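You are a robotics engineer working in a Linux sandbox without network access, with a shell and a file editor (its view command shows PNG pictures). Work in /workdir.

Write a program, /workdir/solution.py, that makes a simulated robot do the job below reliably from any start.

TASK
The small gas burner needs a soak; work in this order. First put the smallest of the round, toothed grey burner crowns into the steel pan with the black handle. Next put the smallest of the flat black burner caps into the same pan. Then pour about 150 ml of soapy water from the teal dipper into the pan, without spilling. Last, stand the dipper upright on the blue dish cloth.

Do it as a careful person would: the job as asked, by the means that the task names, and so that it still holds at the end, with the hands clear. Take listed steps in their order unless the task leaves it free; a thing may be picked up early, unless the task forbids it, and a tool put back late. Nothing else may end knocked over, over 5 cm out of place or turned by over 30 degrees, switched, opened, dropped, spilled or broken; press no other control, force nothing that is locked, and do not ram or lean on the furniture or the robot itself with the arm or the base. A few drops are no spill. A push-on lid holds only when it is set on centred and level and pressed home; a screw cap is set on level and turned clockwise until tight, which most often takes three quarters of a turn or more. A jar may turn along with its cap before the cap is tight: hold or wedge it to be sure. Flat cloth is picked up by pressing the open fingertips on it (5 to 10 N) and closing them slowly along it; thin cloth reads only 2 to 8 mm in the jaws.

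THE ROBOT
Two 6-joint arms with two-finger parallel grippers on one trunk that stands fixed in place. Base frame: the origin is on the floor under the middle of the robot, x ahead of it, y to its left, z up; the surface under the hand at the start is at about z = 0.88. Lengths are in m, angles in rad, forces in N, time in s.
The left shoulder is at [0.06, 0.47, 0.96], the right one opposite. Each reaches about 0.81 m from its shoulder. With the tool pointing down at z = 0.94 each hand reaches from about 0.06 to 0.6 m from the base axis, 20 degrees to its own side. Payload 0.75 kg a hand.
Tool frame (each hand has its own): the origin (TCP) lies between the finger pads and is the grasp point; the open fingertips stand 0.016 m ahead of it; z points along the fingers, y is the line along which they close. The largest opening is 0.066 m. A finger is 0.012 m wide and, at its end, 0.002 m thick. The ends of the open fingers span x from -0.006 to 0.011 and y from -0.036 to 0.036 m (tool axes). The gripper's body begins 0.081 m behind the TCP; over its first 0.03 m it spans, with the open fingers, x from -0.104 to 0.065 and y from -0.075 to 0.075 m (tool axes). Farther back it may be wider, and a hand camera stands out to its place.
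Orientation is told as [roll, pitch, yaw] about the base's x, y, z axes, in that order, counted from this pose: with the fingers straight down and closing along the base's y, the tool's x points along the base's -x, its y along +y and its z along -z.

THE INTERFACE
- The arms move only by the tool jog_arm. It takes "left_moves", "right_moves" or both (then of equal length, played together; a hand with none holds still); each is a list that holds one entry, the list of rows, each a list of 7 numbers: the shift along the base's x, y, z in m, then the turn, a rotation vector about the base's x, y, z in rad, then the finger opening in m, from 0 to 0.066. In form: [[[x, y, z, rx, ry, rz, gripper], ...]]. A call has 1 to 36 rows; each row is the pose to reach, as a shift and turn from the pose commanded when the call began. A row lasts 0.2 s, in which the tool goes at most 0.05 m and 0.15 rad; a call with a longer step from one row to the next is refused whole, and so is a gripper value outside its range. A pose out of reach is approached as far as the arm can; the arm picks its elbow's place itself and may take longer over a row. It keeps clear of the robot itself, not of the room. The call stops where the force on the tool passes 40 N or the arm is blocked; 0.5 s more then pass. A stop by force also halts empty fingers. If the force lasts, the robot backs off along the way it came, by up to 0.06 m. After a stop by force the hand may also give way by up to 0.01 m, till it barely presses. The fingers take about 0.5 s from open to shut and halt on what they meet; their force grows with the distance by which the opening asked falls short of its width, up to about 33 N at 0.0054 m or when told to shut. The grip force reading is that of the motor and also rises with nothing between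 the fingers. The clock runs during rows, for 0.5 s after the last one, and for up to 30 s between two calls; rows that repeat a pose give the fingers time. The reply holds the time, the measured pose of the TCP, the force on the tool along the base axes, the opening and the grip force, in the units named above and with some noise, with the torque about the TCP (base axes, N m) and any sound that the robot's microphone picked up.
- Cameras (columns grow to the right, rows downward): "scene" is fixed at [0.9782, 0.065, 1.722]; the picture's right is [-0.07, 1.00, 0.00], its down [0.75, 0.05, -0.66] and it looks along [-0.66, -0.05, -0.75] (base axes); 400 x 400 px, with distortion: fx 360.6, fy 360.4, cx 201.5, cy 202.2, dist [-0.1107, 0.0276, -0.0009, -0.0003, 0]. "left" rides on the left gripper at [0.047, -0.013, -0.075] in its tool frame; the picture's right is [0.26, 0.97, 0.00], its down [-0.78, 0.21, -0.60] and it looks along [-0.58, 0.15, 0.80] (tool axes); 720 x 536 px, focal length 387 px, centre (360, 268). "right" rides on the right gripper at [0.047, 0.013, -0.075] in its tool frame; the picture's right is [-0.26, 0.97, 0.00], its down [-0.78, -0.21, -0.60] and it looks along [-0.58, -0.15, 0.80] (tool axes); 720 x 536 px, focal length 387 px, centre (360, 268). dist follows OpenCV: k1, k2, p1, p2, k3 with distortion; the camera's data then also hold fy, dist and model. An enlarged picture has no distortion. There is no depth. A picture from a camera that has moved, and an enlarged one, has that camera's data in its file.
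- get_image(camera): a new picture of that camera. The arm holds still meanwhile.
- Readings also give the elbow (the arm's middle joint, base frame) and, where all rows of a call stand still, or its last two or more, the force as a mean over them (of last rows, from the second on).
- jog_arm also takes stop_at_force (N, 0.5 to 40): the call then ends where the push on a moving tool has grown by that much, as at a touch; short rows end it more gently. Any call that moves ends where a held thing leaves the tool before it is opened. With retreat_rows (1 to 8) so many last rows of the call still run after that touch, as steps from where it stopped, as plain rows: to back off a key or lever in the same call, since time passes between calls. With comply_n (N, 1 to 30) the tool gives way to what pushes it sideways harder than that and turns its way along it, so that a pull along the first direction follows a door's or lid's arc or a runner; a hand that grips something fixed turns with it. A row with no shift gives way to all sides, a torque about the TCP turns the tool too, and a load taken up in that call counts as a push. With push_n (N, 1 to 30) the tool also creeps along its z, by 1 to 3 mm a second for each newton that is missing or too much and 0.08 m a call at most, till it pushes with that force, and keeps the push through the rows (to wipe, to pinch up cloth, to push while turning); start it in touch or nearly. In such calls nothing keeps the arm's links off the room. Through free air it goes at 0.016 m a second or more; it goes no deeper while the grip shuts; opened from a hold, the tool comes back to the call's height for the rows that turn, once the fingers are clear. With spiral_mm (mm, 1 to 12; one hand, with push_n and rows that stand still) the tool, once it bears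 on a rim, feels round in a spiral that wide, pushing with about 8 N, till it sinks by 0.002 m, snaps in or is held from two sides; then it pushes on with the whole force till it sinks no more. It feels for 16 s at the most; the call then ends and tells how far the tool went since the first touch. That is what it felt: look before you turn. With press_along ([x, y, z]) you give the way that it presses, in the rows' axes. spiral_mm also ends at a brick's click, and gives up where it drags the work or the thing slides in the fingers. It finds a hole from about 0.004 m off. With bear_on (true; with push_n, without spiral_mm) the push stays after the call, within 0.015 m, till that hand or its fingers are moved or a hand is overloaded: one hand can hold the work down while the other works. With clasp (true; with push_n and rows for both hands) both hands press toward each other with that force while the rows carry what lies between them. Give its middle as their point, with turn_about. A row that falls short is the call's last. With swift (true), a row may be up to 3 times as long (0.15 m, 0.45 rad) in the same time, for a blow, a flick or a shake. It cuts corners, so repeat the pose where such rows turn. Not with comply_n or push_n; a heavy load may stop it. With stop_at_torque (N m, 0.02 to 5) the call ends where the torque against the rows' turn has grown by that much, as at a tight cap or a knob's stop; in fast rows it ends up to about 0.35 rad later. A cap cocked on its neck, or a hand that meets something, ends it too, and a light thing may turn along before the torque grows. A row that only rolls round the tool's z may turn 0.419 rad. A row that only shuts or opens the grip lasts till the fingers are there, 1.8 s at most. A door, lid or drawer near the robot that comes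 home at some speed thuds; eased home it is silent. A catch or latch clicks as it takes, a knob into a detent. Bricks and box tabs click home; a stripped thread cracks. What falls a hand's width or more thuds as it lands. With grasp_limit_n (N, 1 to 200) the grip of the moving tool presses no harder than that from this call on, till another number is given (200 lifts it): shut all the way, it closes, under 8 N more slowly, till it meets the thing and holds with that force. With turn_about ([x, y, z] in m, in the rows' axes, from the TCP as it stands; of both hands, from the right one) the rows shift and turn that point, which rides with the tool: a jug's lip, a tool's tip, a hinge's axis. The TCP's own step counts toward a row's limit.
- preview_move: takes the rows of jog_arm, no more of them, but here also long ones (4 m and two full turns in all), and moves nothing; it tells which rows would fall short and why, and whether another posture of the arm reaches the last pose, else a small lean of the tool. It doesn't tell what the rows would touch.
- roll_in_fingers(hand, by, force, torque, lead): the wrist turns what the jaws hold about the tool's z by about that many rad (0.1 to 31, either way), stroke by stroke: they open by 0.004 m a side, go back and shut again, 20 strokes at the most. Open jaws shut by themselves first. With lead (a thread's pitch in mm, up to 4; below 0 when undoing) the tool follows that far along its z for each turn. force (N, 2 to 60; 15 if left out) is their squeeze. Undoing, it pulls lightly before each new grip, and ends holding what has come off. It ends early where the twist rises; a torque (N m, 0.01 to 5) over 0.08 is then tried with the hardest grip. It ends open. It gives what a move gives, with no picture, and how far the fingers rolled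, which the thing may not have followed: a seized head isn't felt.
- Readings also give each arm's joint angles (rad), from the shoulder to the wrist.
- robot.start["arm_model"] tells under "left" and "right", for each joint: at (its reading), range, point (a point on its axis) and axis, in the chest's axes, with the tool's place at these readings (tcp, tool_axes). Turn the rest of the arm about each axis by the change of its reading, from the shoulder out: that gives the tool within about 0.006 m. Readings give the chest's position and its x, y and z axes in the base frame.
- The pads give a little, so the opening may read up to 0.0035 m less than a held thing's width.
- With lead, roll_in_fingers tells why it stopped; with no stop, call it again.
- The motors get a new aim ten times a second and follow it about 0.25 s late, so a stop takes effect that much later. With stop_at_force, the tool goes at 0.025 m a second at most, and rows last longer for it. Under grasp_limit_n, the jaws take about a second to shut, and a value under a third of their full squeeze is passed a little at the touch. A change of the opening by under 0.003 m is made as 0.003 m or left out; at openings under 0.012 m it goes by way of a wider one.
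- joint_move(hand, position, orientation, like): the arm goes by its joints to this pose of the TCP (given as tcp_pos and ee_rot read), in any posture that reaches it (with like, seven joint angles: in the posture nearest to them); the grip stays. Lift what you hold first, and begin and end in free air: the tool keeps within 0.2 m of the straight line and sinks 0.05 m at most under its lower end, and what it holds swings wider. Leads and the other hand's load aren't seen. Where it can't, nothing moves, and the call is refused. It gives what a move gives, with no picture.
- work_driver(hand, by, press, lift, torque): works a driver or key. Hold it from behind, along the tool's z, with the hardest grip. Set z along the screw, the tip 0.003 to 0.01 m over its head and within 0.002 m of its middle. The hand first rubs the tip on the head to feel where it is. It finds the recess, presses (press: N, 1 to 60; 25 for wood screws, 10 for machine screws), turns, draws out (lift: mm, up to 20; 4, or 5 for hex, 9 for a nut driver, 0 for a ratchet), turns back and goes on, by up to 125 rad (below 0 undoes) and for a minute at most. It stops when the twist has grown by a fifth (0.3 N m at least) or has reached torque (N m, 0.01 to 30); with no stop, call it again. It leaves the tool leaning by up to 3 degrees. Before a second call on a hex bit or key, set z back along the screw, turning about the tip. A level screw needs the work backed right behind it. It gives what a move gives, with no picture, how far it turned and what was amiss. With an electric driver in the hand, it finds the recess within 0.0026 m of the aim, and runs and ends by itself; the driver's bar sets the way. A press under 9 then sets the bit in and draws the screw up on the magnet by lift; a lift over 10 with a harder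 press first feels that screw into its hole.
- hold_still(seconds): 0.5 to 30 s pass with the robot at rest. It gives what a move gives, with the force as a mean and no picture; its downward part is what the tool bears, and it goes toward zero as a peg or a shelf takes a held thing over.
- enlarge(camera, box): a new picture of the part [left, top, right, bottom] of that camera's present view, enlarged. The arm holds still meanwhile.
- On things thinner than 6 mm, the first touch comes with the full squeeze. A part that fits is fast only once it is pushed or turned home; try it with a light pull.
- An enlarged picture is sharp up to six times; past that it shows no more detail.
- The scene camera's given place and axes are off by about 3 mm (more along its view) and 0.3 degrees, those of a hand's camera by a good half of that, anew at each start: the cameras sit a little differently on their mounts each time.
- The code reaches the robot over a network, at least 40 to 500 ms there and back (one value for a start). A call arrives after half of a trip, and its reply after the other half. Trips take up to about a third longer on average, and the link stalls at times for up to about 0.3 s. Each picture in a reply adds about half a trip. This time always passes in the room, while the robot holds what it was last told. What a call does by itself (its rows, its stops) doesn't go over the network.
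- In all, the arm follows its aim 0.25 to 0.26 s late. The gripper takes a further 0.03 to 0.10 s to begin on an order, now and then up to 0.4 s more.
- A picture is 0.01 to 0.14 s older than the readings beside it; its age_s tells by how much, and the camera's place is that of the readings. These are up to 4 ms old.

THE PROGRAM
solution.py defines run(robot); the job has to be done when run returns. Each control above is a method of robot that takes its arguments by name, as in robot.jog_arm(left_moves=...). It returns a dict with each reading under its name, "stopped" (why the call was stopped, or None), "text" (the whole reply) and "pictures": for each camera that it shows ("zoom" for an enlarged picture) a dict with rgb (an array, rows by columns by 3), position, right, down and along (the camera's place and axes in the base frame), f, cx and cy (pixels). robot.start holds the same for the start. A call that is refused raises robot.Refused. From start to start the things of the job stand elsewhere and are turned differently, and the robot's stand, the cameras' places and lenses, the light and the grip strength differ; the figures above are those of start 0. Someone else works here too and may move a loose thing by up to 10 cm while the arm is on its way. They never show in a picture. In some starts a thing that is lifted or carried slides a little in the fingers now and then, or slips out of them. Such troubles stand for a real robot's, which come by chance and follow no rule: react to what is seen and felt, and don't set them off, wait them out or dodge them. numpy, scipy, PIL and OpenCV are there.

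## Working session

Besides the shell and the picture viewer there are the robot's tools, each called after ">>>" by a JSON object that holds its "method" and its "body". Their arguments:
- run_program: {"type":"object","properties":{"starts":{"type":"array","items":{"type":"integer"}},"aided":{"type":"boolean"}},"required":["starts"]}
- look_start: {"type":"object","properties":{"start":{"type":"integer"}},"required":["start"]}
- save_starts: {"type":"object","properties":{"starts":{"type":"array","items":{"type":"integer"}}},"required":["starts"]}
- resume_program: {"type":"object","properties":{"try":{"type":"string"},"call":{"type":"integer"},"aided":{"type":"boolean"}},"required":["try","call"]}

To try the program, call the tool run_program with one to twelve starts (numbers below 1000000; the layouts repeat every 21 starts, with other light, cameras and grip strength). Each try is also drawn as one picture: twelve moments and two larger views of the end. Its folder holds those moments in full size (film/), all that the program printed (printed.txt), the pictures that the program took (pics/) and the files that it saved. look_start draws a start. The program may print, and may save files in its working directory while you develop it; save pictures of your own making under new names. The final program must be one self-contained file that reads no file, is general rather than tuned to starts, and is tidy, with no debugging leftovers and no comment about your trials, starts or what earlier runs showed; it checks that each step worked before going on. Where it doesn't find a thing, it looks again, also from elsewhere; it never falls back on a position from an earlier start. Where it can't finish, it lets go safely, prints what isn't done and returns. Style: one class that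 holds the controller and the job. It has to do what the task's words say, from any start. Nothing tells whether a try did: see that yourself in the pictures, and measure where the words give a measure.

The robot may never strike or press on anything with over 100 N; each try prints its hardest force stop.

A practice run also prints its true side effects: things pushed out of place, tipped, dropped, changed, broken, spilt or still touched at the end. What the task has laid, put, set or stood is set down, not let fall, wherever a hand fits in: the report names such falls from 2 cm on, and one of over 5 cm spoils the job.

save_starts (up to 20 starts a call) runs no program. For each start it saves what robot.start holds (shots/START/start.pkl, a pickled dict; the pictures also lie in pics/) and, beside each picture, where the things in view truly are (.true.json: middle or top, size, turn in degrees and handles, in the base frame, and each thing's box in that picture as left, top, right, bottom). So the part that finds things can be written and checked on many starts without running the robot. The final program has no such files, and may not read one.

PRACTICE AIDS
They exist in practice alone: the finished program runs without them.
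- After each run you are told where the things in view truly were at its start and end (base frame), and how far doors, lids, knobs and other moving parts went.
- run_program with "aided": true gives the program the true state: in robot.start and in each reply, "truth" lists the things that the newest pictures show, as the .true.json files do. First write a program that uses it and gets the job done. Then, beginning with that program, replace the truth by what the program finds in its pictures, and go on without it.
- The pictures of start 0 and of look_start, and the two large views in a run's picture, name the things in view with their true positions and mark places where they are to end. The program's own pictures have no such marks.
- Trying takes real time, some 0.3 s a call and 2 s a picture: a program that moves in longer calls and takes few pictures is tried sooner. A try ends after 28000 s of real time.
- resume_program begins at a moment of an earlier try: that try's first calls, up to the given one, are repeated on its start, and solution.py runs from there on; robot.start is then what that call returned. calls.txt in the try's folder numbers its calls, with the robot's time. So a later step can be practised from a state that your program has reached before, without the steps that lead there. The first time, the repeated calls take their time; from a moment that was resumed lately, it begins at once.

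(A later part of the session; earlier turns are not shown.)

View /tmp/m.png

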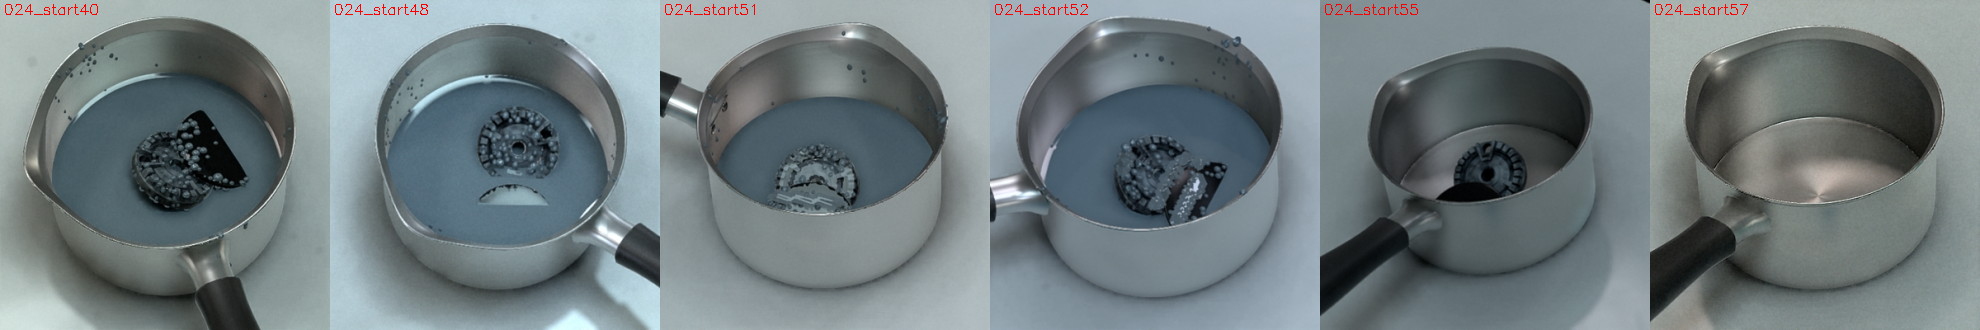

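```bash
cd /workdir; wc -l dev/main.py dev/harness.py; sed -n 1,420p dev/main.py
```

```text
 1168 dev/main.py
  101 dev/harness.py
 1269 total
"""Puts the small burner's crown and cap into the pan, pours 150 ml of soapy water on them
and stands the dipper on the dish cloth."""
from contextlib import suppress
from types import SimpleNamespace as Record

import cv2
import numpy as np
from numpy.linalg import inv, norm
from scipy.ndimage import maximum_filter1d
from scipy.optimize import least_squares
from scipy.spatial.transform import Rotation

TABLE = 0.88
TRAVEL_HEIGHT = 1.06
SKIM_HEIGHT = 0.025
OPEN = 0.066
PINCH_PITCH = 0.25
LETTING_GO = 0.006
LEANING = 0.027
WANTED_ML = 150.0
UP = np.array([0.0, 0.0, 1.0])
TOOL_DOWN = np.diag([-1.0, 1.0, -1.0])
STOP_ROOM = 0.09
STRAIGHTEST_ELBOW = 0.36
BENT_ELBOW = 1.15
EASY_REACH = 0.582
# The joints sag by so many radians for each metre of the hand's lever; friction grows with what they bear.
SOFTNESS = np.array([0, 0.055, 0.01, 0.028, 0.018, 0])
LOADED_SOFTNESS = np.array([0, 0.08, 0.022, 0.144, 0.087, 0])
JOINT_PLAY = np.array([0.0025, 0.007, 0.0053, 0.0017, 0.003, 0.0028])
PLAY_PER_SAG = np.array([0, 0.38, 0.27, 0.2, 0, 0])
TRIES = 6


# ------------------------------------------------------------------ geometry

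def turn(vector):
    return Rotation.from_rotvec(vector).as_matrix()


def turn_vector(matrix):
    return Rotation.from_matrix(matrix).as_rotvec()


def heading(angle):
    angle = np.asarray(angle, float)
    return np.stack([np.cos(angle), np.sin(angle), 0 * angle], -1)


def bearing(start, end):
    return np.arctan2(end[1] - start[1], end[0] - start[0])


def wrap(angle):
    return (angle + np.pi) % (2 * np.pi) - np.pi


def pose(position=(0, 0, 0), rotation=np.eye(3)):
    frame = np.zeros(np.broadcast_shapes(np.shape(position)[:-1], rotation.shape[:-2]) + (4, 4))
    frame[..., :3, :3], frame[..., :3, 3], frame[..., 3, 3] = rotation, position, 1
    return frame


def standing(position, yaw=0.0, height=TABLE):
    return pose([position[0], position[1], height], turn(UP * yaw))


def origin(frame):
    return frame[..., :3, 3]


def yaw_of(frame):
    return np.arctan2(frame[1, 0], frame[0, 0])


def lean_of(frame):
    return np.arccos(np.clip(abs(frame[2, 2]), 0, 1))


def apart(one, other):
    return norm(origin(one)[:2] - origin(other)[:2])


def apply(frame, points):
    return points @ np.swapaxes(frame[..., :3, :3], -1, -2) + origin(frame)[..., None, :]


def between(start, end, count=24):
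    share = np.linspace(0, 1, count)[:, None]
    spin = turn_vector(end[:3, :3] @ start[:3, :3].T)
    return pose(origin(start) + share * (origin(end) - origin(start)), turn(share * spin) @ start[:3, :3])


def rings(*radius_and_height, count=72):
    circle = heading(np.arange(count) * 2 * np.pi / count)
    return np.vstack([circle * radius + UP * height for radius, height in radius_and_height])


def finger(gap, side):
    """Corners of one finger's cross-sections from its tip to its root, in the tool's frame."""
    return np.array([[0.002 + edge * (0.007 + 0.31 * back), side * (gap / 2 + out), 0.016 - back]
                     for back in np.linspace(0, 0.072, 10) for edge in (-1, 1)
                     for out in (0.1 * back, 0.002 + 0.375 * back)])


def block(*spans):
    return np.stack(np.meshgrid(*spans), -1).reshape(-1, 3)


def hand_parts(gap):
    return [finger(gap, -1), finger(gap, 1), block((-0.03, 0.065), (-0.075, 0.075), (-0.16, -0.078)),
            block((-0.104, -0.03), (-0.025, 0.025), (-0.125, -0.078))]


def fingers(gap):
    return np.vstack([finger(gap, -1), finger(gap, 1)])


PALM = block(np.linspace(-0.104, 0.065, 12), np.linspace(-0.075, 0.075, 7), -0.078)


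# ------------------------------------------------------------------ kinematics

def chain(arm, angles):
    """The tool's frames at rows of joint angles, and their Jacobians."""
    frame, axes, points = pose(np.zeros((len(angles), 3))), [], []
    for axis, point, angle in zip(arm.axes, arm.points, (angles - arm.home).T):
        axes.append(frame[:, :3, :3] @ axis)
        points.append(frame[:, :3, :3] @ point + origin(frame))
        rotation = turn(angle[:, None] * axis)
        frame = frame @ pose(point - rotation @ point, rotation)
    frame, axes = frame @ arm.tool, np.stack(axes, 1)
    sweeps = np.cross(axes, origin(frame)[:, None] - np.stack(points, 1))
    return frame, np.concatenate([sweeps, 0.2 * axes], 2).transpose(0, 2, 1)


def true_tool(arm, angles):
    return pose(arm.shift) @ chain(arm, np.atleast_2d(angles) + arm.offsets)[0]


def solve(arm, frames):
    """Joint readings that truly bring the tool to the frames; not numbers where it cannot get."""
    frames = pose(-arm.shift) @ np.reshape(frames, (-1, 4, 4))
    angles = np.tile([0, 0, 1.3, 0, 1.5, 0.0], (len(frames), 1))
    way = origin(frames) - arm.points[1]
    angles[:, 0] = np.arctan2(way[:, 1], way[:, 0])
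    for _ in range(30):
        reached, jacobian = chain(arm, angles)
        spin = turn_vector(frames[:, :3, :3] @ reached[:, :3, :3].transpose(0, 2, 1))
        miss = np.c_[origin(frames) - origin(reached), 0.2 * spin]
        if np.abs(miss).max() < 1e-5:
            break
        across = jacobian.transpose(0, 2, 1)
        step = np.linalg.solve(across @ jacobian + 1e-5 * np.eye(6), across @ miss[..., None])[..., 0]
        angles += step / np.maximum(1, np.abs(step).max(1, keepdims=True) / 0.4)
    angles -= arm.offsets
    angles[:, 5] = wrap(angles[:, 5])
    angles[norm(miss, axis=1) > 1e-3] = np.nan
    return angles


def continuous(roll, angles):
    """Paths of joint angles with the wrist's roll going on from `roll` without a jump."""
    angles = angles.copy()
    steps = wrap(np.diff(angles[..., 5], axis=-1, prepend=roll))
    angles[..., 5] = roll + np.cumsum(steps, -1)
    return angles


def give(arm, angles):
    """How far the joints sag at rows of angles, and how far friction holds them back."""
    sag = -chain(arm, angles)[1][:, 2] * (LOADED_SOFTNESS if arm.holding is DIPPER else SOFTNESS)
    return sag, JOINT_PLAY + PLAY_PER_SAG * np.abs(sag)


def margin(arm, angles):
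    """How far the joints stay from their stops."""
    return np.nan_to_num(np.minimum(angles - arm.limits[0], arm.limits[1] - angles).min(-1), nan=-1.0)


# ------------------------------------------------------------------ pictures

def view_of(picture):
    axes = Rotation.from_matrix(np.c_[picture['right'], picture['down'], picture['along']]).as_matrix()
    return Record(rgb=picture['rgb'], frame=pose(picture['position'], axes), dist=picture.get('dist', (0, 0)),
                  focal=np.array([picture['f'], picture.get('fy', picture['f'])]),
                  centre=np.array([picture['cx'], picture['cy']]),
                  free=np.pad(np.ones(np.subtract(picture['rgb'].shape[:2], 4), np.float32), 2))


def project(view, points):
    local = (points - origin(view.frame)) @ view.frame[:3, :3]
    ray = local[..., :2] / np.maximum(local[..., 2:], 1e-3)
    square = np.minimum((ray ** 2).sum(-1, keepdims=True), 1.5)
    return ray * (1 + view.dist[0] * square + view.dist[1] * square ** 2) * view.focal + view.centre


def pixel_size(view, point):
    return norm(point - origin(view.frame)) / view.focal[0]


def sample(image, pixels):
    pixels = np.clip(pixels - 0.5, -1e4, 1e4).astype(np.float32)
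    return cv2.remap(image, pixels[..., 0], pixels[..., 1], cv2.INTER_LINEAR, borderMode=cv2.BORDER_REPLICATE)


def cover(view, points, border):
    """Marks the part of a picture that a convex body hides."""
    hull = cv2.convexHull(np.int32(np.clip(project(view, points), -1e4, 1e4)))
    cv2.fillConvexPoly(view.free, hull, 0)
    cv2.polylines(view.free, [hull], True, 0, 2 * border)


def level_grid(middle, height, half, step):
    span = np.arange(-half, half + 1e-9, step)
    return np.stack(np.broadcast_arrays(middle[0] + span[:, None], middle[1] + span, height), -1)


def darkness(view):
    grey = view.rgb.mean(2, dtype=np.float32)
    return -grey / max(np.percentile(grey, 80), 30)


def tealness(view):
    return view.rgb @ np.float32([-1, 2, -1]) / 120


def ring_score(image, free, radius, soft, signed):
    """How much of a circle of this radius (in cells) round each cell runs along an edge."""
    smooth = cv2.GaussianBlur(image, (0, 0), 1.0)
    slope = -np.gradient(smooth, axis=0) - 1j * np.gradient(smooth, axis=1)
    slope = free * slope / (np.abs(slope) + soft)
    span = np.arange(-int(radius) - 3, int(radius) + 4)
    offset = span[:, None] + 1j * span
    weight = np.exp(-0.5 * (np.abs(offset) - radius) ** 2)
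    outward = offset / np.maximum(np.abs(offset), 1)
    terms = [(slope ** power, outward ** power * weight / weight.sum()) for power in ((1, 2) if signed else (2,))]
    return sum(cv2.filter2D(np.float32(part(field)), -1, np.float32(part(kernel)), borderType=cv2.BORDER_CONSTANT)
               for field, kernel in terms for part in (np.real, np.imag)) / len(terms)


def candidates(view, kind, middle, half):
    """Places within `half` of the middle where a thing of this kind may stand, the likeliest first."""
    step = 0.002
    cells = level_grid(middle, TABLE + kind.height, half + kind.radius + 0.01, step)
    pixels = project(view, cells)
    image = cv2.GaussianBlur(kind.image(view), (0, 0), max(0.3, 0.4 * step / pixel_size(view, middle)))
    score = ring_score(sample(image, pixels), sample(view.free, pixels), kind.radius / step, kind.soft, kind.signed)
    score[np.abs(cells[..., :2] - middle[:2]).max(-1) > half] = 0
    best = (score >= cv2.dilate(score, np.ones((15, 15)))) & (score > 0.1)
    return cells[best][np.argsort(-score[best])]


def handle_direction(view, kind, place):
    """The direction in which a bar of the handle's colour leaves the vessel, and how clearly it does."""
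    angles = np.arange(0, 2 * np.pi, 0.02)
    axis = np.linspace(*kind.handle, 30)[7:-4]
    bar = heading(angles)[:, None] * axis[:, :1] + UP * axis[:, 2:] + [*place[:2], TABLE]
    aside = heading(angles + np.pi / 2)[:, None]
    coloured = np.float32(kind.image(view) > kind.handle_tone)
    coloured = cv2.GaussianBlur(coloured, (0, 0), 0.003 / pixel_size(view, place))
    left, middle, right = (sample(coloured, project(view, bar + aside * shift)) for shift in (-0.022, 0, 0.022))
    free = sample(view.free, project(view, bar))
    score = (free * middle * (1 - 0.6 * np.maximum(left, right))).mean(1) + 0.3 * (free * middle).min(1)
    score = cv2.GaussianBlur(np.tile(score, 3)[None], (0, 0), 3)[0, len(angles):-len(angles)]
    return wrap(angles[np.argmax(score)]), score.max()


def is_toothed(view, frame):
    image = cv2.GaussianBlur(darkness(view), (0, 0), max(0.7, 0.0005 / pixel_size(view, origin(frame))))
    circle = rings((0.018, CROWN.height + 0.005), count=240)
    profile = np.tile(sample(image, project(view, apply(frame, circle))[None]), 3)
    return np.median(np.abs(profile - cv2.GaussianBlur(profile, (0, 0), 4))) > 0.014


def outline(view, frame, parts):
    """Points on the outline of a thing made of convex parts: (own points, pixels, outward normals)."""
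    hulls, found = [], []
    for cloud, count in parts:
        corners = project(view, apply(frame, cloud)).astype(np.float32)
        hull = cv2.convexHull(corners, returnPoints=False)[:, 0]
        hulls.append(corners[hull])
        hull = np.r_[hull, hull[0]]
        way = np.r_[0, np.cumsum(norm(np.diff(corners[hull], axis=0), axis=1))]
        stops = np.arange(count) * way[-1] / count
        points = np.stack([np.interp(stops, way, axis) for axis in cloud[hull].T], -1)
        pixels = project(view, apply(frame, points))
        along = np.roll(pixels, -1, 0) - np.roll(pixels, 1, 0)
        found.append(np.c_[points, pixels, along[:, ::-1] * [1, -1] / (norm(along, axis=1, keepdims=True) + 1e-9)])
    found = np.array([row for own, rows in zip(hulls, found) for row in rows
                      if all(hull is own or cv2.pointPolygonTest(hull, tuple(row[3:5]), True) < -2 for hull in hulls)])
    return found[:, :3], found[:, 3:5], found[:, 5:]


def edge_offsets(image, pixels, normals, reach, signed):
    """How far along each normal the image falls off most steeply, and by how much it falls there."""
    steps = np.arange(-int(reach) - 3, int(reach) + 3.1, 0.5)
    profile = sample(image, pixels[:, None] + normals[:, None] * steps[:, None])
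    fall = profile[:, :-6] - profile[:, 6:]
    if not signed:
        fall = cv2.GaussianBlur(np.abs(fall), (7, 1), 0)
    steps = steps[3:-3]
    best = np.argmax(fall * (1 - 0.4 * (steps / steps[-1]) ** 2), axis=1)
    height = fall[np.arange(len(fall)), best]
    weight = np.maximum(fall - 0.6 * height[:, None], 0) * (np.abs(steps - steps[best, None]) <= 2.5) + 1e-12
    return weight @ steps / weight.sum(1), height


def fit(view, kind, frame, spread, reach, pivot=(0, 0, 0)):
    """Moves a thing's outline onto the picture's edges, which lie within `reach` of it. `spread` tells how far
    it may shift and turn about its `pivot`. Returns its frame and the share of its visible outline that was found."""
    image = cv2.GaussianBlur(kind.image(view), (0, 0), 0.8)
    size, spread, change = pixel_size(view, origin(frame)), np.array(spread), np.zeros(6)

    def moved(x):
        about = frame @ pose(pivot)
        return pose(origin(about) + x[:3] * spread[:3], turn(x[3:] * spread[3:]) @ about[:3, :3]) @ inv(pose(pivot))

    def misses(x):
        return ((project(view, apply(moved(x), points)) - edges) * normals).sum(1)[seen] * size

    def cost(x):
        miss = misses(x) / max(reach / 5, 0.5 * size)
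        return np.r_[np.sign(miss) * np.sqrt(np.log1p(miss ** 2)) * 0.7, x]

    for reach in np.geomspace(reach, 0.0015, 5):
        points, pixels, normals = outline(view, moved(change), kind.parts)
        offsets, falls = edge_offsets(image, pixels, normals, max(reach / size, 1.5), kind.signed)
        edges = pixels + normals * offsets[:, None]
        seen = (falls > kind.contrast) & (sample(view.free, edges[None])[0] > 0.99)
        change = least_squares(cost, change, max_nfev=12).x
    visible = max(sample(view.free, pixels[None]).sum(), 0.6 * len(points))
    return moved(change), np.sum(np.abs(misses(change)) < max(0.0009, size)) / visible


# ------------------------------------------------------------------ the things

CROWN = Record(name='crown', gap=0.046, radius=0.023, height=0.015, top=0.02, handle=None, toothed=True,
               rim=0.012, tips=0.005,
               image=darkness, signed=True, soft=0.04, contrast=0.06, share=0.35, tilt_error=1.0,
               parts=[(rings((0.0236, 0.012), (0.0236, 0.014), (0.0213, 0.02)), 60)])
CAP = Record(name='cap', gap=0.053, radius=0.0265, height=0.003, top=0.005, handle=None, toothed=False,
             rim=0.001, tips=-0.003,
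             image=darkness, signed=True, soft=0.04, contrast=0.1, share=0.55, tilt_error=0.02,
             parts=[(rings((0.0265, 0.0008), (0.0265, 0.0035), (0.0251, 0.005)), 60)])
PAN = Record(name='pan', radius=0.068, height=0.071, top=0.072, inside=0.064, floor=0.004,
             handle=np.array([[0.08, 0, 0.06], [0.21, 0, 0.087]]), handle_tone=-0.42,
             image=darkness, signed=False, soft=0.01, contrast=0.1, share=0.48, tilt_error=0.05,
             parts=[(np.vstack([rings((0.0682, 0.071)), [[x, 40 * x * x - 0.076, 0.071] for x in (-.008, 0, .008)]]), 100)])
DIPPER = Record(name='dipper', gap=0.02, radius=0.075, height=0.082, top=0.088,
                handle=np.array([[0.08, 0, 0.078], [0.2, 0, 0.084]]), handle_tone=0.45,
                image=tealness, signed=True, soft=0.05, contrast=0.15, share=0.35, tilt_error=0.012,
                parts=[(rings((0.0752, 0.079), (0.0752, 0.082), (0.074, 0.083)), 100),
                       (rings((0.071, 0.078), (0.0563, 0.0025), (0.0538, 0)), 100),
                       (np.array([[x, side * width, z] for x, width, heights in
                                  ((0.08, 0.011, (0.0745, 0.0825)), (0.19, 0.0131, (0.0815, 0.0863)))
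                                  for side in (-1, 1) for z in heights]), 60)])
KINDS = {kind.name: kind for kind in (CROWN, CAP, PAN, DIPPER)}
CLOTH_SIDE = 0.2

# The hand takes the dipper's handle from its sides, leaning back so that the handle's end bears under the hand.
HANDLE_ROTATION = turn(UP * np.pi) @ turn([0, -0.5, 0]) @ TOOL_DOWN
HANDLE_GRIP = pose(np.array([0.11, 0, 0.082]) + 0.03 * HANDLE_ROTATION[:, 2], HANDLE_ROTATION)
GRIPPED = np.array([0.11, 0, 0.078])
DIPPER_BOWL = np.vstack([rings((0.056, 0), (0.062, 0.03), (0.076, 0.08), count=24), rings((0.03, 0), count=8)])
DIPPER_BODY = np.vstack([DIPPER_BOWL, block(np.linspace(0.09, 0.207, 8), 0, 0.076)])
# A slow stream runs down the dipper's wall and leaves it at the foot, so foot and spout both go over the pan.
DIPPER_FOOT = np.array([0, -0.056, 0])
DIPPER_LIP = np.array([0, -0.085, 0.083])
FOOT_BEHIND = 0.024
CARRY_HEIGHT = 1.0
DRY_TILT = 0.2
# The water stands over the lip before it runs: about so many millilitres stay in beyond what a level allows.
HELD_BACK = 96.0
# Water is this share of the volume that the cone under its visible edge has.
FILLED_SHARE = 0.885


def water_below(tilt, point):
    """Millilitres that the dipper holds under a level through its own `point` when it is tilted to its spout."""
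    heights = np.arange(0.0025, 0.085, 0.001)
    radii = 0.0545 + 0.19 * heights
    cut = np.clip((point[1] + (point[2] - heights) / np.tan(max(tilt, 0.03))) / radii, -1, 1)
    return FILLED_SHARE * 1000 * np.sum(radii ** 2 * (np.pi - np.arccos(cut) + cut * np.sqrt(1 - cut ** 2)))


def water_line(view, frame):
    """Height of the water over the dipper's foot at points round its wall; not numbers where it is hidden."""
    angles = np.radians(np.arange(-60, 241, 2.0))
    heights = np.arange(0.076, 0.025, -0.00025)
    wall = apply(frame, heading(angles)[:, None] * (0.0545 + 0.19 * heights)[:, None] + UP * heights[:, None])
    colours = sample(cv2.GaussianBlur(view.rgb.astype(np.float32), (0, 0), 0.8), project(view, wall))
    teal = colours[..., 0] < 0.55 * colours[..., 1]
    dry = np.clip(np.argmin(teal, axis=1), 0, len(heights) - 1)
    rows = np.arange(len(angles))
    toward = origin(view.frame) - origin(frame)
    facing = heading(angles) @ frame[:3, :3].T @ toward / norm(toward[:2]) < -0.35
    below = colours[rows, np.minimum(dry + 20, len(heights) - 1)].mean(1)
    good = facing & (dry > 4) & (below > 0.45 * np.median(below[facing]))
    return np.where(good, (wall[rows, dry, 2] - origin(frame)[2]) / frame[2, 2], np.nan)


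class Soak:
    """The controller of both arms and the job."""

    def __init__(self, robot):
        self.robot = robot
        self.left, self.right = self.describe('left'), self.describe('right')
        self.note(robot.start)
        self.scene = view_of(robot.start['pictures']['scene'])
        self.scene_shift = np.zeros(3)
        self.places, self.marks = {}, {}
        self.hold = None
        self.held_back, self.full, self.poured, self.tipped = HELD_BACK, None, 0.0, 0.0
        self.take_over(self.left)
        self.take_over(self.right)

    # -------------------------------------------------------------- arms

    def describe(self, name):
```

```bash
cd /workdir; sed -n 420,800p dev/main.py
```

```text
    def describe(self, name):
        start = self.robot.start
        model, chest = start['arm_model'][name], np.array(start['chest position'])
        home, limits, points, axes = (np.delete(model[key], 2, 0) for key in ('at', 'range', 'point', 'axis'))
        limits = limits + [STOP_ROOM, -STOP_ROOM]
        limits[2, 0] = max(limits[2, 0], STRAIGHTEST_ELBOW)
        read = pose(start[name + '_tcp_pos'], Rotation.from_euler('xyz', start[name + '_ee_rot']).as_matrix() @ TOOL_DOWN)
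        return Record(name=name, home=home, limits=limits.T, points=points + chest, axes=axes / norm(axes, axis=1)[:, None],
                      tool=pose(model['tcp'] + chest, Rotation.from_matrix(np.transpose(model['tool_axes'])).as_matrix()),
                      mount=inv(read) @ view_of(start['pictures'][name]).frame, mount_shift=np.zeros(3),
                      offsets=np.zeros(6), shift=np.zeros(3), sights=[], opening=OPEN, holding=None, taken=None,
                      asked=None, sag=np.zeros(6), slack=np.zeros(6))

    def take_over(self, arm):
        """Aims the arm at its own readings, so that it is known what pose the rows of a call count from."""
        start, arm.asked = self.robot.start, arm.angles
        with suppress(self.robot.Refused):
            self.note(self.robot.joint_move(hand=arm.name, position=start[arm.name + '_tcp_pos'],
                                            orientation=start[arm.name + '_ee_rot']))
        (arm.sag,), (play,) = give(arm, arm.angles[None])
        arm.slack = np.clip(arm.asked + arm.sag - arm.angles, -play, play)

    def note(self, reply):
        for arm in (self.left, self.right):
            arm.angles = np.delete(reply[arm.name + '_joint angles'], 2)
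            arm.gap = reply[arm.name + '_finger_gap']
        return reply

    def tool(self, arm):
        return true_tool(arm, arm.angles)[0]

    def jog(self, arm, path):
        """One call through rows of joint angles, with the joints' sag and play made up for.
        False if the arm was stopped."""
        before, lag, (sags, plays) = arm.angles, arm.asked - arm.angles, give(arm, path)
        side, anchor, aims = np.clip(arm.slack / plays[0], -1, 1), arm.angles, [arm.asked]
        for angles, sag, play in zip(path, sags, plays):
            moved = np.abs(angles - anchor) > 0.002
            side = np.where(moved, np.sign(angles - anchor), side)
            anchor = np.where(moved, angles, anchor)
            aim = angles + lag + (side * play - arm.slack) - (sag - arm.sag)
            aims.append(np.clip(aim, arm.limits[0] + 0.01, arm.limits[1] - 0.01))
        frames = chain(arm, np.array(aims + aims[-1:] * 2))[0]
        spins = turn_vector(frames[1:, :3, :3] @ frames[0, :3, :3].T)
        rows = np.c_[origin(frames[1:]) - origin(frames[0]), spins, np.full(len(spins), arm.opening)]
        reply = self.note(self.robot.jog_arm(**{arm.name + '_moves': [rows.tolist()]}))
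        stopped = reply['stopped'] or 'out of reach' in reply['text']
        arm.asked = arm.angles if stopped else aims[-1]
        (sag,), (play,) = give(arm, arm.angles[None])
        stuck = np.clip(arm.slack + (arm.asked - arm.angles - lag) + (sag - arm.sag), -play, play)
        arm.slack = np.where((np.abs(arm.angles - before) > 0.002) & (not stopped), side * play, stuck)
        arm.sag = sag
        self.check_load(arm)
        return not stopped

    @staticmethod
    def check_load(arm):
        if arm.holding and arm.gap < 0.004:
            kind, arm.holding = arm.holding, None
            raise RuntimeError(f'the {kind.name} slipped out of the hand')

    def glide(self, arm, path, speed):
        """Goes along a path of joint angles, easing in and out. False if the arm was stopped."""
        path = np.clip(np.vstack([arm.angles, path]), arm.limits[0] + 0.02, arm.limits[1] - 0.02)
        frames = chain(arm, path)[0]
        shifts = norm(np.diff(origin(frames), axis=0), axis=1)
        spins = norm(turn_vector(frames[1:, :3, :3] @ frames[:-1, :3, :3].transpose(0, 2, 1)), axis=1)
        way = np.r_[0, np.cumsum(np.maximum(shifts / 0.018, spins / 0.06) / speed + 1e-9)]
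        calls = int(way[-1] // 32) + 1
        share = np.linspace(0, 1, int(way[-1] / calls) + 3)[1:]
        stops = (np.arange(calls)[:, None] + share ** 2 * (3 - 2 * share)) * way[-1] / calls
        return all(self.jog(arm, np.stack([np.interp(row, way, joint) for joint in path.T], -1)) for row in stops)

    def follow(self, arm, path, speed=1.0):
        """Goes to the end of a path. A stretched arm's own friction can stop it; it then goes on more slowly."""
        if np.isnan(path).any():
            raise RuntimeError(f'the {arm.name} arm does not reach there')
        for slower in (1, 2, 3):
            if self.glide(arm, path, speed / slower):
                return
            if arm.angles[2] > BENT_ELBOW:
                break
            path = path[np.argmin(norm(path - arm.angles, axis=1)):]
        raise RuntimeError(f'the {arm.name} arm was stopped')

    def move(self, arm, frame, speed=1.0, within=None):
        """Goes straight to the frame, and once or twice more if it comes to rest over `within` off it."""
        for _ in range(3):
            self.follow(arm, continuous(arm.angles[5], solve(arm, between(self.tool(arm), frame, 12))), speed)
            miss = inv(frame) @ self.tool(arm)
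            if within is None or max(norm(origin(miss)), 0.1 * norm(turn_vector(miss[:3, :3]))) < within:
                return

    def travel(self, arm, frame):
        """Goes to the frame by way of a height that clears everything on the table."""
        stops = [arm.angles]
        for end in (self.tool(arm), frame):
            lifts = np.linspace(max(0, TRAVEL_HEIGHT - end[2, 3]), 0, 8)
            angles = solve(arm, pose(lifts[:, None] * UP) @ end)
            stops += list(angles[margin(arm, angles) > 0.05][:1])
        stops.append(solve(arm, frame)[0])
        self.follow(arm, np.vstack([np.linspace(a, b, 12) for a, b in zip(stops, stops[1:])]))

    @staticmethod
    def before(arm, frame, back):
        """The tool's frame `back` before the given one, pitched and twisted no more than the joints need."""
        changes = block(0, np.arange(10) * -0.05, np.arange(-5, 6) * 0.05)
        frames = frame @ pose(rotation=turn(changes @ HANDLE_ROTATION)) @ pose(-UP * back)
        score = 20 * np.minimum(margin(arm, solve(arm, frames)), 0.05) - norm(changes, axis=1)
        return frames[np.argmax(score)]

    def withdraw(self, arm):
        """Draws a hand that is down among the things back along its fingers."""
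        if self.tool(arm)[2, 3] < 0.97 and arm.holding is not DIPPER:
            self.move(arm, self.before(arm, self.tool(arm), 0.1), 0.5)

    def grip(self, arm, opening):
        arm.opening, arm.holding = float(np.clip(opening, 0, OPEN)), None
        self.note(self.robot.jog_arm(**{arm.name + '_moves': [[[0, 0, 0, 0, 0, 0, arm.opening]] * 5]}))

    def grasp(self, arm, kind, place):
        """Shuts the fingers on the thing that stands at the place."""
        self.grip(arm, 0)
        if abs(arm.gap - kind.gap) > 0.009:
            self.grip(arm, OPEN)
            raise RuntimeError(f'the fingers missed the {kind.name}')
        arm.holding, arm.taken, self.hold = kind, place, inv(self.tool(arm)) @ place
        del self.places[kind.name]

    def wait(self, seconds):
        self.note(self.robot.hold_still(seconds=seconds))

    def park(self, arm):
        """Takes the hand out of the scene camera's way."""
        rest = pose([0.26, arm.points[1][1], 1.13], TOOL_DOWN)
        if arm.holding is DIPPER:
            self.carry(standing((0.4, 0.22), 2.4, CARRY_HEIGHT))
        elif norm(origin(self.tool(arm)) - origin(rest)) > 0.04:
            self.travel(arm, rest)

    def clearance(self, points, ignore=(), in_pan=False):
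        """How far each cloud of points stays from the things on the table."""
        gaps = [np.ones(points.shape[:-1])]
        for name, frame in self.places.items():
            kind, local = KINDS[name], apply(inv(frame), points)
            if name in ignore:
                continue
            radius = norm(local[..., :2], axis=-1)
            beside = kind.inside - radius if in_pan and kind is PAN else radius - kind.radius - 0.004
            above = local[..., 2] - kind.top
            gaps.append(np.hypot(np.maximum(beside, 0), np.maximum(above, 0)) + np.minimum(np.maximum(beside, above), 0))
            if kind.handle is not None:
                root, end = kind.handle
                along = np.clip((local[..., :1] - root[0]) / (end[0] - root[0]), 0, 1)
                gaps.append(norm(local - root - along * (end - root), axis=-1) - 0.012)
        return np.min(gaps, axis=(0, -1))

    # -------------------------------------------------------------- seeing

    def scene_view(self, picture):
        view = view_of(picture)
        view.frame = pose(self.scene_shift) @ view.frame
        for arm in (self.left, self.right):
            for part in hand_parts(arm.gap):
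                cover(view, apply(self.tool(arm), part), 3)
        return view

    def overview(self):
        return self.scene_view(self.robot.get_image(camera='scene')['pictures']['scene'])

    def zoom(self, point, half):
        """An enlarged picture from the scene camera of what lies within `half` of the point."""
        size = self.scene.rgb.shape[0]
        width = int(np.clip(2 * half / pixel_size(self.scene, point), size / 6, size))
        corner = np.clip(project(self.scene, point) - width / 2, 0, size - width).astype(int).tolist()
        reply = self.robot.enlarge(camera='scene', box=corner + [corner[0] + width, corner[1] + width])
        return self.scene_view(reply['pictures']['zoom'])

    def camera(self, arm):
        return self.tool(arm) @ pose(arm.mount_shift) @ arm.mount

    def hand_view(self, arm):
        view = view_of(self.robot.get_image(camera=arm.name)['pictures'][arm.name])
        view.frame = self.camera(arm)
        for side in (-1, 1):
            cover(view, apply(self.tool(arm), finger(arm.gap, side)), 12)
        if arm.holding:
            cover(view, apply(self.tool(arm), rings((0.03, 0), (0.03, 0.02))), 12)
        return view

    def spot(self, view, kind, near, half, spread, height=TABLE):
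        """The frame of the thing of this kind that the picture shows best within `half` of `near`, or None."""
        known, best, best_share = self.places.get(kind.name), None, kind.share
        lowered = Record(**{**vars(view), 'frame': pose(UP * (TABLE - height)) @ view.frame})
        places = list(candidates(lowered, kind, near, half)[:4])
        for place in places + ([origin(known)] if known is not None and apart(known, pose(near)) < 0.01 else []):
            direction, clear = (0.0, 1.0) if kind.handle is None else handle_direction(view, kind, place)
            if clear < 0.4:
                if known is None or apart(known, pose(place)) > 0.025:
                    continue
                direction = yaw_of(known)
            frame, share = fit(view, kind, standing(place, direction, height), spread, 0.005)
            if share > best_share and (kind.handle is not None or is_toothed(view, frame) == kind.toothed):
                best, best_share = frame, share
        return best

    def look_for(self, kind, near, half):
        """Looks with the scene camera; what it finds also serves the hands as a landmark."""
        view = self.zoom(np.r_[near[:2], TABLE + kind.top / 2], max(half, 0.03) + (0.03 if kind.handle is None else 0.16))
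        if self.left.holding:
            cover(view, apply(self.dipper(), DIPPER_BOWL), 3)
        frame = self.spot(view, kind, near, half, (0.01, 0.01, 1e-6, 1e-6, 1e-6, 0.05))
        if frame is not None:
            mark = self.marks.get(kind.name)
            if mark is None or norm(mark.place - origin(frame)) > 0.004:
                self.marks[kind.name] = Record(place=origin(frame), error=0.004 if kind is CROWN else 0.002)
            self.places[kind.name] = frame
        return frame is not None

    def check_place(self, kind, within):
        """Breaks off if the scene camera shows that the thing has been moved."""
        place = self.places[kind.name]
        if self.look_for(kind, origin(place), 0.12) and apart(place, self.places[kind.name]) > within:
            raise RuntimeError(f'the {kind.name} is not where it was')
        self.places[kind.name] = place

    def find(self, kind):
        """Finds a thing wherever it stands: at its last place, in the whole scene, and else with a hand."""
        known = self.places.get(kind.name)
        if known is not None and self.look_for(kind, origin(known), 0.02):
            return
        self.park(self.left)
        self.park(self.right)
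        middle, half = (np.array([0.5, 0, TABLE]), 0.6) if known is None else (origin(known), 0.2)
        for _ in range(2):
            places = candidates(self.overview(), kind, middle, half)
            places = [place for place in places if 0.17 < place[0] < 0.75 and not self.in_pan(place, kind)]
            if any(self.look_for(kind, place, kind.radius) for place in places[:8]):
                return
        arm = self.left if kind is DIPPER else self.right
        places = arm.points[1] + np.vstack([reach * heading(np.sign(-arm.points[1][1]) * np.array([0.1, 0.5, 0.9, 1.2]))
                                            for reach in (0.3, 0.48)])
        likeliest = origin(self.places['pan']) if known is None and 'pan' in self.places else middle
        for place in sorted(places * [1, 1, 0] + UP * TABLE, key=lambda place: norm(place - likeliest)):
            if self.peer(arm, place, 0.22) and self.sight(arm, kind, place, 0.15):
                return
        self.places.pop(kind.name, None)
        raise RuntimeError(f'the {kind.name} is nowhere to be seen')

    def in_pan(self, place, kind):
        return kind is not PAN and 'pan' in self.places and norm((place - origin(self.places['pan']))[:2]) < PAN.radius

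    def peer(self, arm, point, distance, twist=0.0, lean=0.2):
        """Brings the hand where its camera sees the point between the fingertips. False if it cannot."""
        outward = bearing(arm.points[1], point)
        leans = lean + np.arange(0, 0.7, 0.1)
        rotations = turn(UP * outward) @ turn(leans[:, None] * [0, -1, 0]) @ turn(UP * twist) @ TOOL_DOWN
        frames = pose(point - rotations @ [0.03 - 0.4 * distance, 0, distance], rotations)
        good = margin(arm, solve(arm, frames)) > 0.1
        if good.any():
            self.travel(arm, frames[np.argmax(good)])
        return good.any()

    def sight(self, arm, kind, near=None, half=0.12):
        """Looks for a thing with the hand's camera, and learns from it how the arm's readings err."""
        sure = len(arm.sights) >= 3
        tilt = 0.02 if sure or kind is CROWN else 0.07
        spread = (0.01, 0.01, 0.004 if sure else 0.015, tilt, tilt, 0.05)
        view = self.hand_view(arm)
        frame = self.spot(view, kind, origin(self.places[kind.name]) if near is None else near, half, spread)
        if frame is None or self.in_pan(origin(frame), kind):
            return False
        mark = self.marks.get(kind.name)
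        if mark is None or norm((mark.place - origin(frame))[:2]) > (0.012 if sure else 0.06):
            mark = self.marks[kind.name] = Record(place=origin(standing(origin(frame))), error=0.03)
        seen = inv(view.frame) @ frame
        arm.sights.append(Record(angles=arm.angles, seen=seen, mark=mark, kind=kind))
        self.calibrate(arm)
        frame = self.camera(arm) @ seen
        self.places[kind.name] = standing(origin(frame), yaw_of(frame), (frame[2, 3] + TABLE) / 2)
        return True

    @staticmethod
    def calibrate(arm):
        """Fits the offsets of the arm's joints, foot and camera to all that its camera has seen."""
        marks = list({id(sight.mark): sight.mark for sight in arm.sights}.values())
        which = [[id(mark) for mark in marks].index(id(sight.mark)) for sight in arm.sights]
        angles, seen = (np.array([getattr(sight, key) for sight in arm.sights]) for key in ('angles', 'seen'))
        middles = np.array([pose(UP * sight.kind.height) for sight in arm.sights])
        errors = 0.001 + 0.004 * norm(origin(seen), axis=1)[:, None]
        tilt_errors = np.array([[sight.kind.tilt_error] for sight in arm.sights])
        spread = np.r_[0.015, 0.015, 0.015, 0.05, 0.05, 0.02, 0.01, 0.01, 0.004, [0.0015] * 3]

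        def cost(x):
            arm.offsets, arm.shift, arm.mount_shift = np.split(x[:12] * spread, [6, 9])
            places = np.array([mark.place + np.r_[shift * mark.error, 0]
                               for mark, shift in zip(marks, x[12:].reshape(-1, 2))])
            found = true_tool(arm, angles) @ pose(arm.mount_shift) @ arm.mount @ seen @ middles
            misses = (origin(found) - origin(middles) - places[which]) / errors
            return np.r_[x, misses.ravel(), (found[:, :2, 2] / tilt_errors).ravel()]

        cost(least_squares(cost, np.zeros(12 + 2 * len(marks)), loss='soft_l1', f_scale=1.5).x)

    def learn_arm(self, arm, kind, distance):
        """Looks at a thing from three sides, so that the arm's error is known before the hand goes near."""
        for twist, lean, more in ((0.0, 0.2, 0.05), (1.1, 0.4, 0.0), (-1.1, 0.1, 0.02)):
            if self.peer(arm, origin(self.places[kind.name]) + UP * kind.height, distance + more, twist, lean):
                self.sight(arm, kind)

    def range_scene(self):
        """Corrects the scene camera's distance by the size at which it shows the standing dipper."""
        place = self.places['dipper']
        view = self.zoom(origin(place) + UP * 0.05, 0.115)
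        frame, share = fit(view, DIPPER, place, (0.02, 0.02, 0.02, 1e-6, 1e-6, 0.02), 0.003)
        if share > 0.6:
            self.scene_shift = self.scene_shift + origin(place) - origin(frame)
            self.marks.clear()

    def see_cloth(self):
        """The middle of the blue cloth as the scene camera shows it now, or None."""
        view, step = self.overview(), 0.004
        if self.left.holding or 'dipper' in self.places:
            cover(view, apply(self.dipper() if self.left.holding else self.places['dipper'], DIPPER_BOWL), 2)
        cells = level_grid((0.55, 0), TABLE, 0.55, step)
        colours, free = sample(view.rgb, project(view, cells)), sample(view.free, project(view, cells))
        shade = colours.mean(2) * free
        white = np.median(colours[shade > np.percentile(shade[shade > 0], 60)], axis=0)
        red, green, blue = np.moveaxis(colours / white, 2, 0)
        votes = np.float32(free * np.where((red < 0.72 * blue) & (red > 0.45 * blue) & (green < 0.93 * blue) & (blue > 0.3), 1, -0.3))
        around = level_grid((0, 0), 0, 0.148, step)
        squares = [np.float32(np.abs(around @ turn(UP * yaw)).max(-1) < CLOTH_SIDE / 2) for yaw in np.arange(16) * np.pi / 32]
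        score = np.max([cv2.filter2D(votes, -1, square / square.sum()) for square in squares], axis=0)
        return cells[score > score.max() - 0.005].mean(0) if score.max() > 0.15 else None

    def find_cloth(self):
        middle = self.see_cloth()
        if middle is None:
            self.park(self.left)
            self.park(self.right)
            middle = self.see_cloth()
        if middle is None:
            raise RuntimeError('the cloth is nowhere to be seen')
        return middle

    # -------------------------------------------------------------- crown and cap

    def plan_pinch(self, kind):
        """The tool's frame for taking a part from the table, with level fingertips clear of its neighbours."""
        arm, place = self.right, origin(self.places[kind.name])
        yaws, pitches, _ = block(np.arange(-12, 12) * np.pi / 12, np.arange(-5, 6) * 0.125, 0).T
        rotations = turn(yaws[:, None] * UP) @ turn(pitches[:, None] * [0, 1, 0]) @ TOOL_DOWN
        lowest = np.sign(-rotations[:, 2, 0].round(3))
        tips = np.c_[0.002 + 0.004 * lowest, 0 * lowest, 0 * lowest + 0.016]
        frames = pose(place + UP * kind.tips, rotations) @ pose(-tips)
        angles = solve(arm, frames)
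        reach = np.minimum(margin(arm, angles), margin(arm, solve(arm, pose(UP * 0.11) @ frames)))
        room = self.clearance(apply(frames, np.vstack([fingers(OPEN), PALM])), ignore=[kind.name])
        score = 30 * np.minimum(room, 0.03) + 3 * np.minimum(reach, 0.2) - np.abs(np.abs(pitches) - PINCH_PITCH)
        score -= 0.05 * np.abs(np.nan_to_num(angles[:, 5])) + 0.5 * (pitches < 0)
        best = np.argmax(np.where(reach > 0.03, score, -np.inf))
        if reach[best] <= 0.03 or room[best] < -0.003:
            raise RuntimeError(f'the hand cannot get at the {kind.name}')
        return inv(pose(place)) @ frames[best]

    def close_in(self, arm, kind, aim, backs):
        """Goes down to a thing step by step, seeing after each step that it is still there."""
        self.travel(arm, aim(self.places[kind.name], backs[0]))
        for back in backs:
            place = self.places[kind.name]
            self.move(arm, aim(place, back), 0.5, 0.003)
            seen = self.sight(arm, kind) or self.look_for(kind, origin(place), 0.02)
            if not seen or apart(place, self.places[kind.name]) > 0.015:
                raise RuntimeError(f'the {kind.name} is not where it was')

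    def pick(self, kind):
        """Takes the part and lifts it just off the table."""
        arm = self.right
        self.grip(arm, OPEN)
        self.find(PAN)
        self.find(kind)
        pinch = self.plan_pinch(kind)
```

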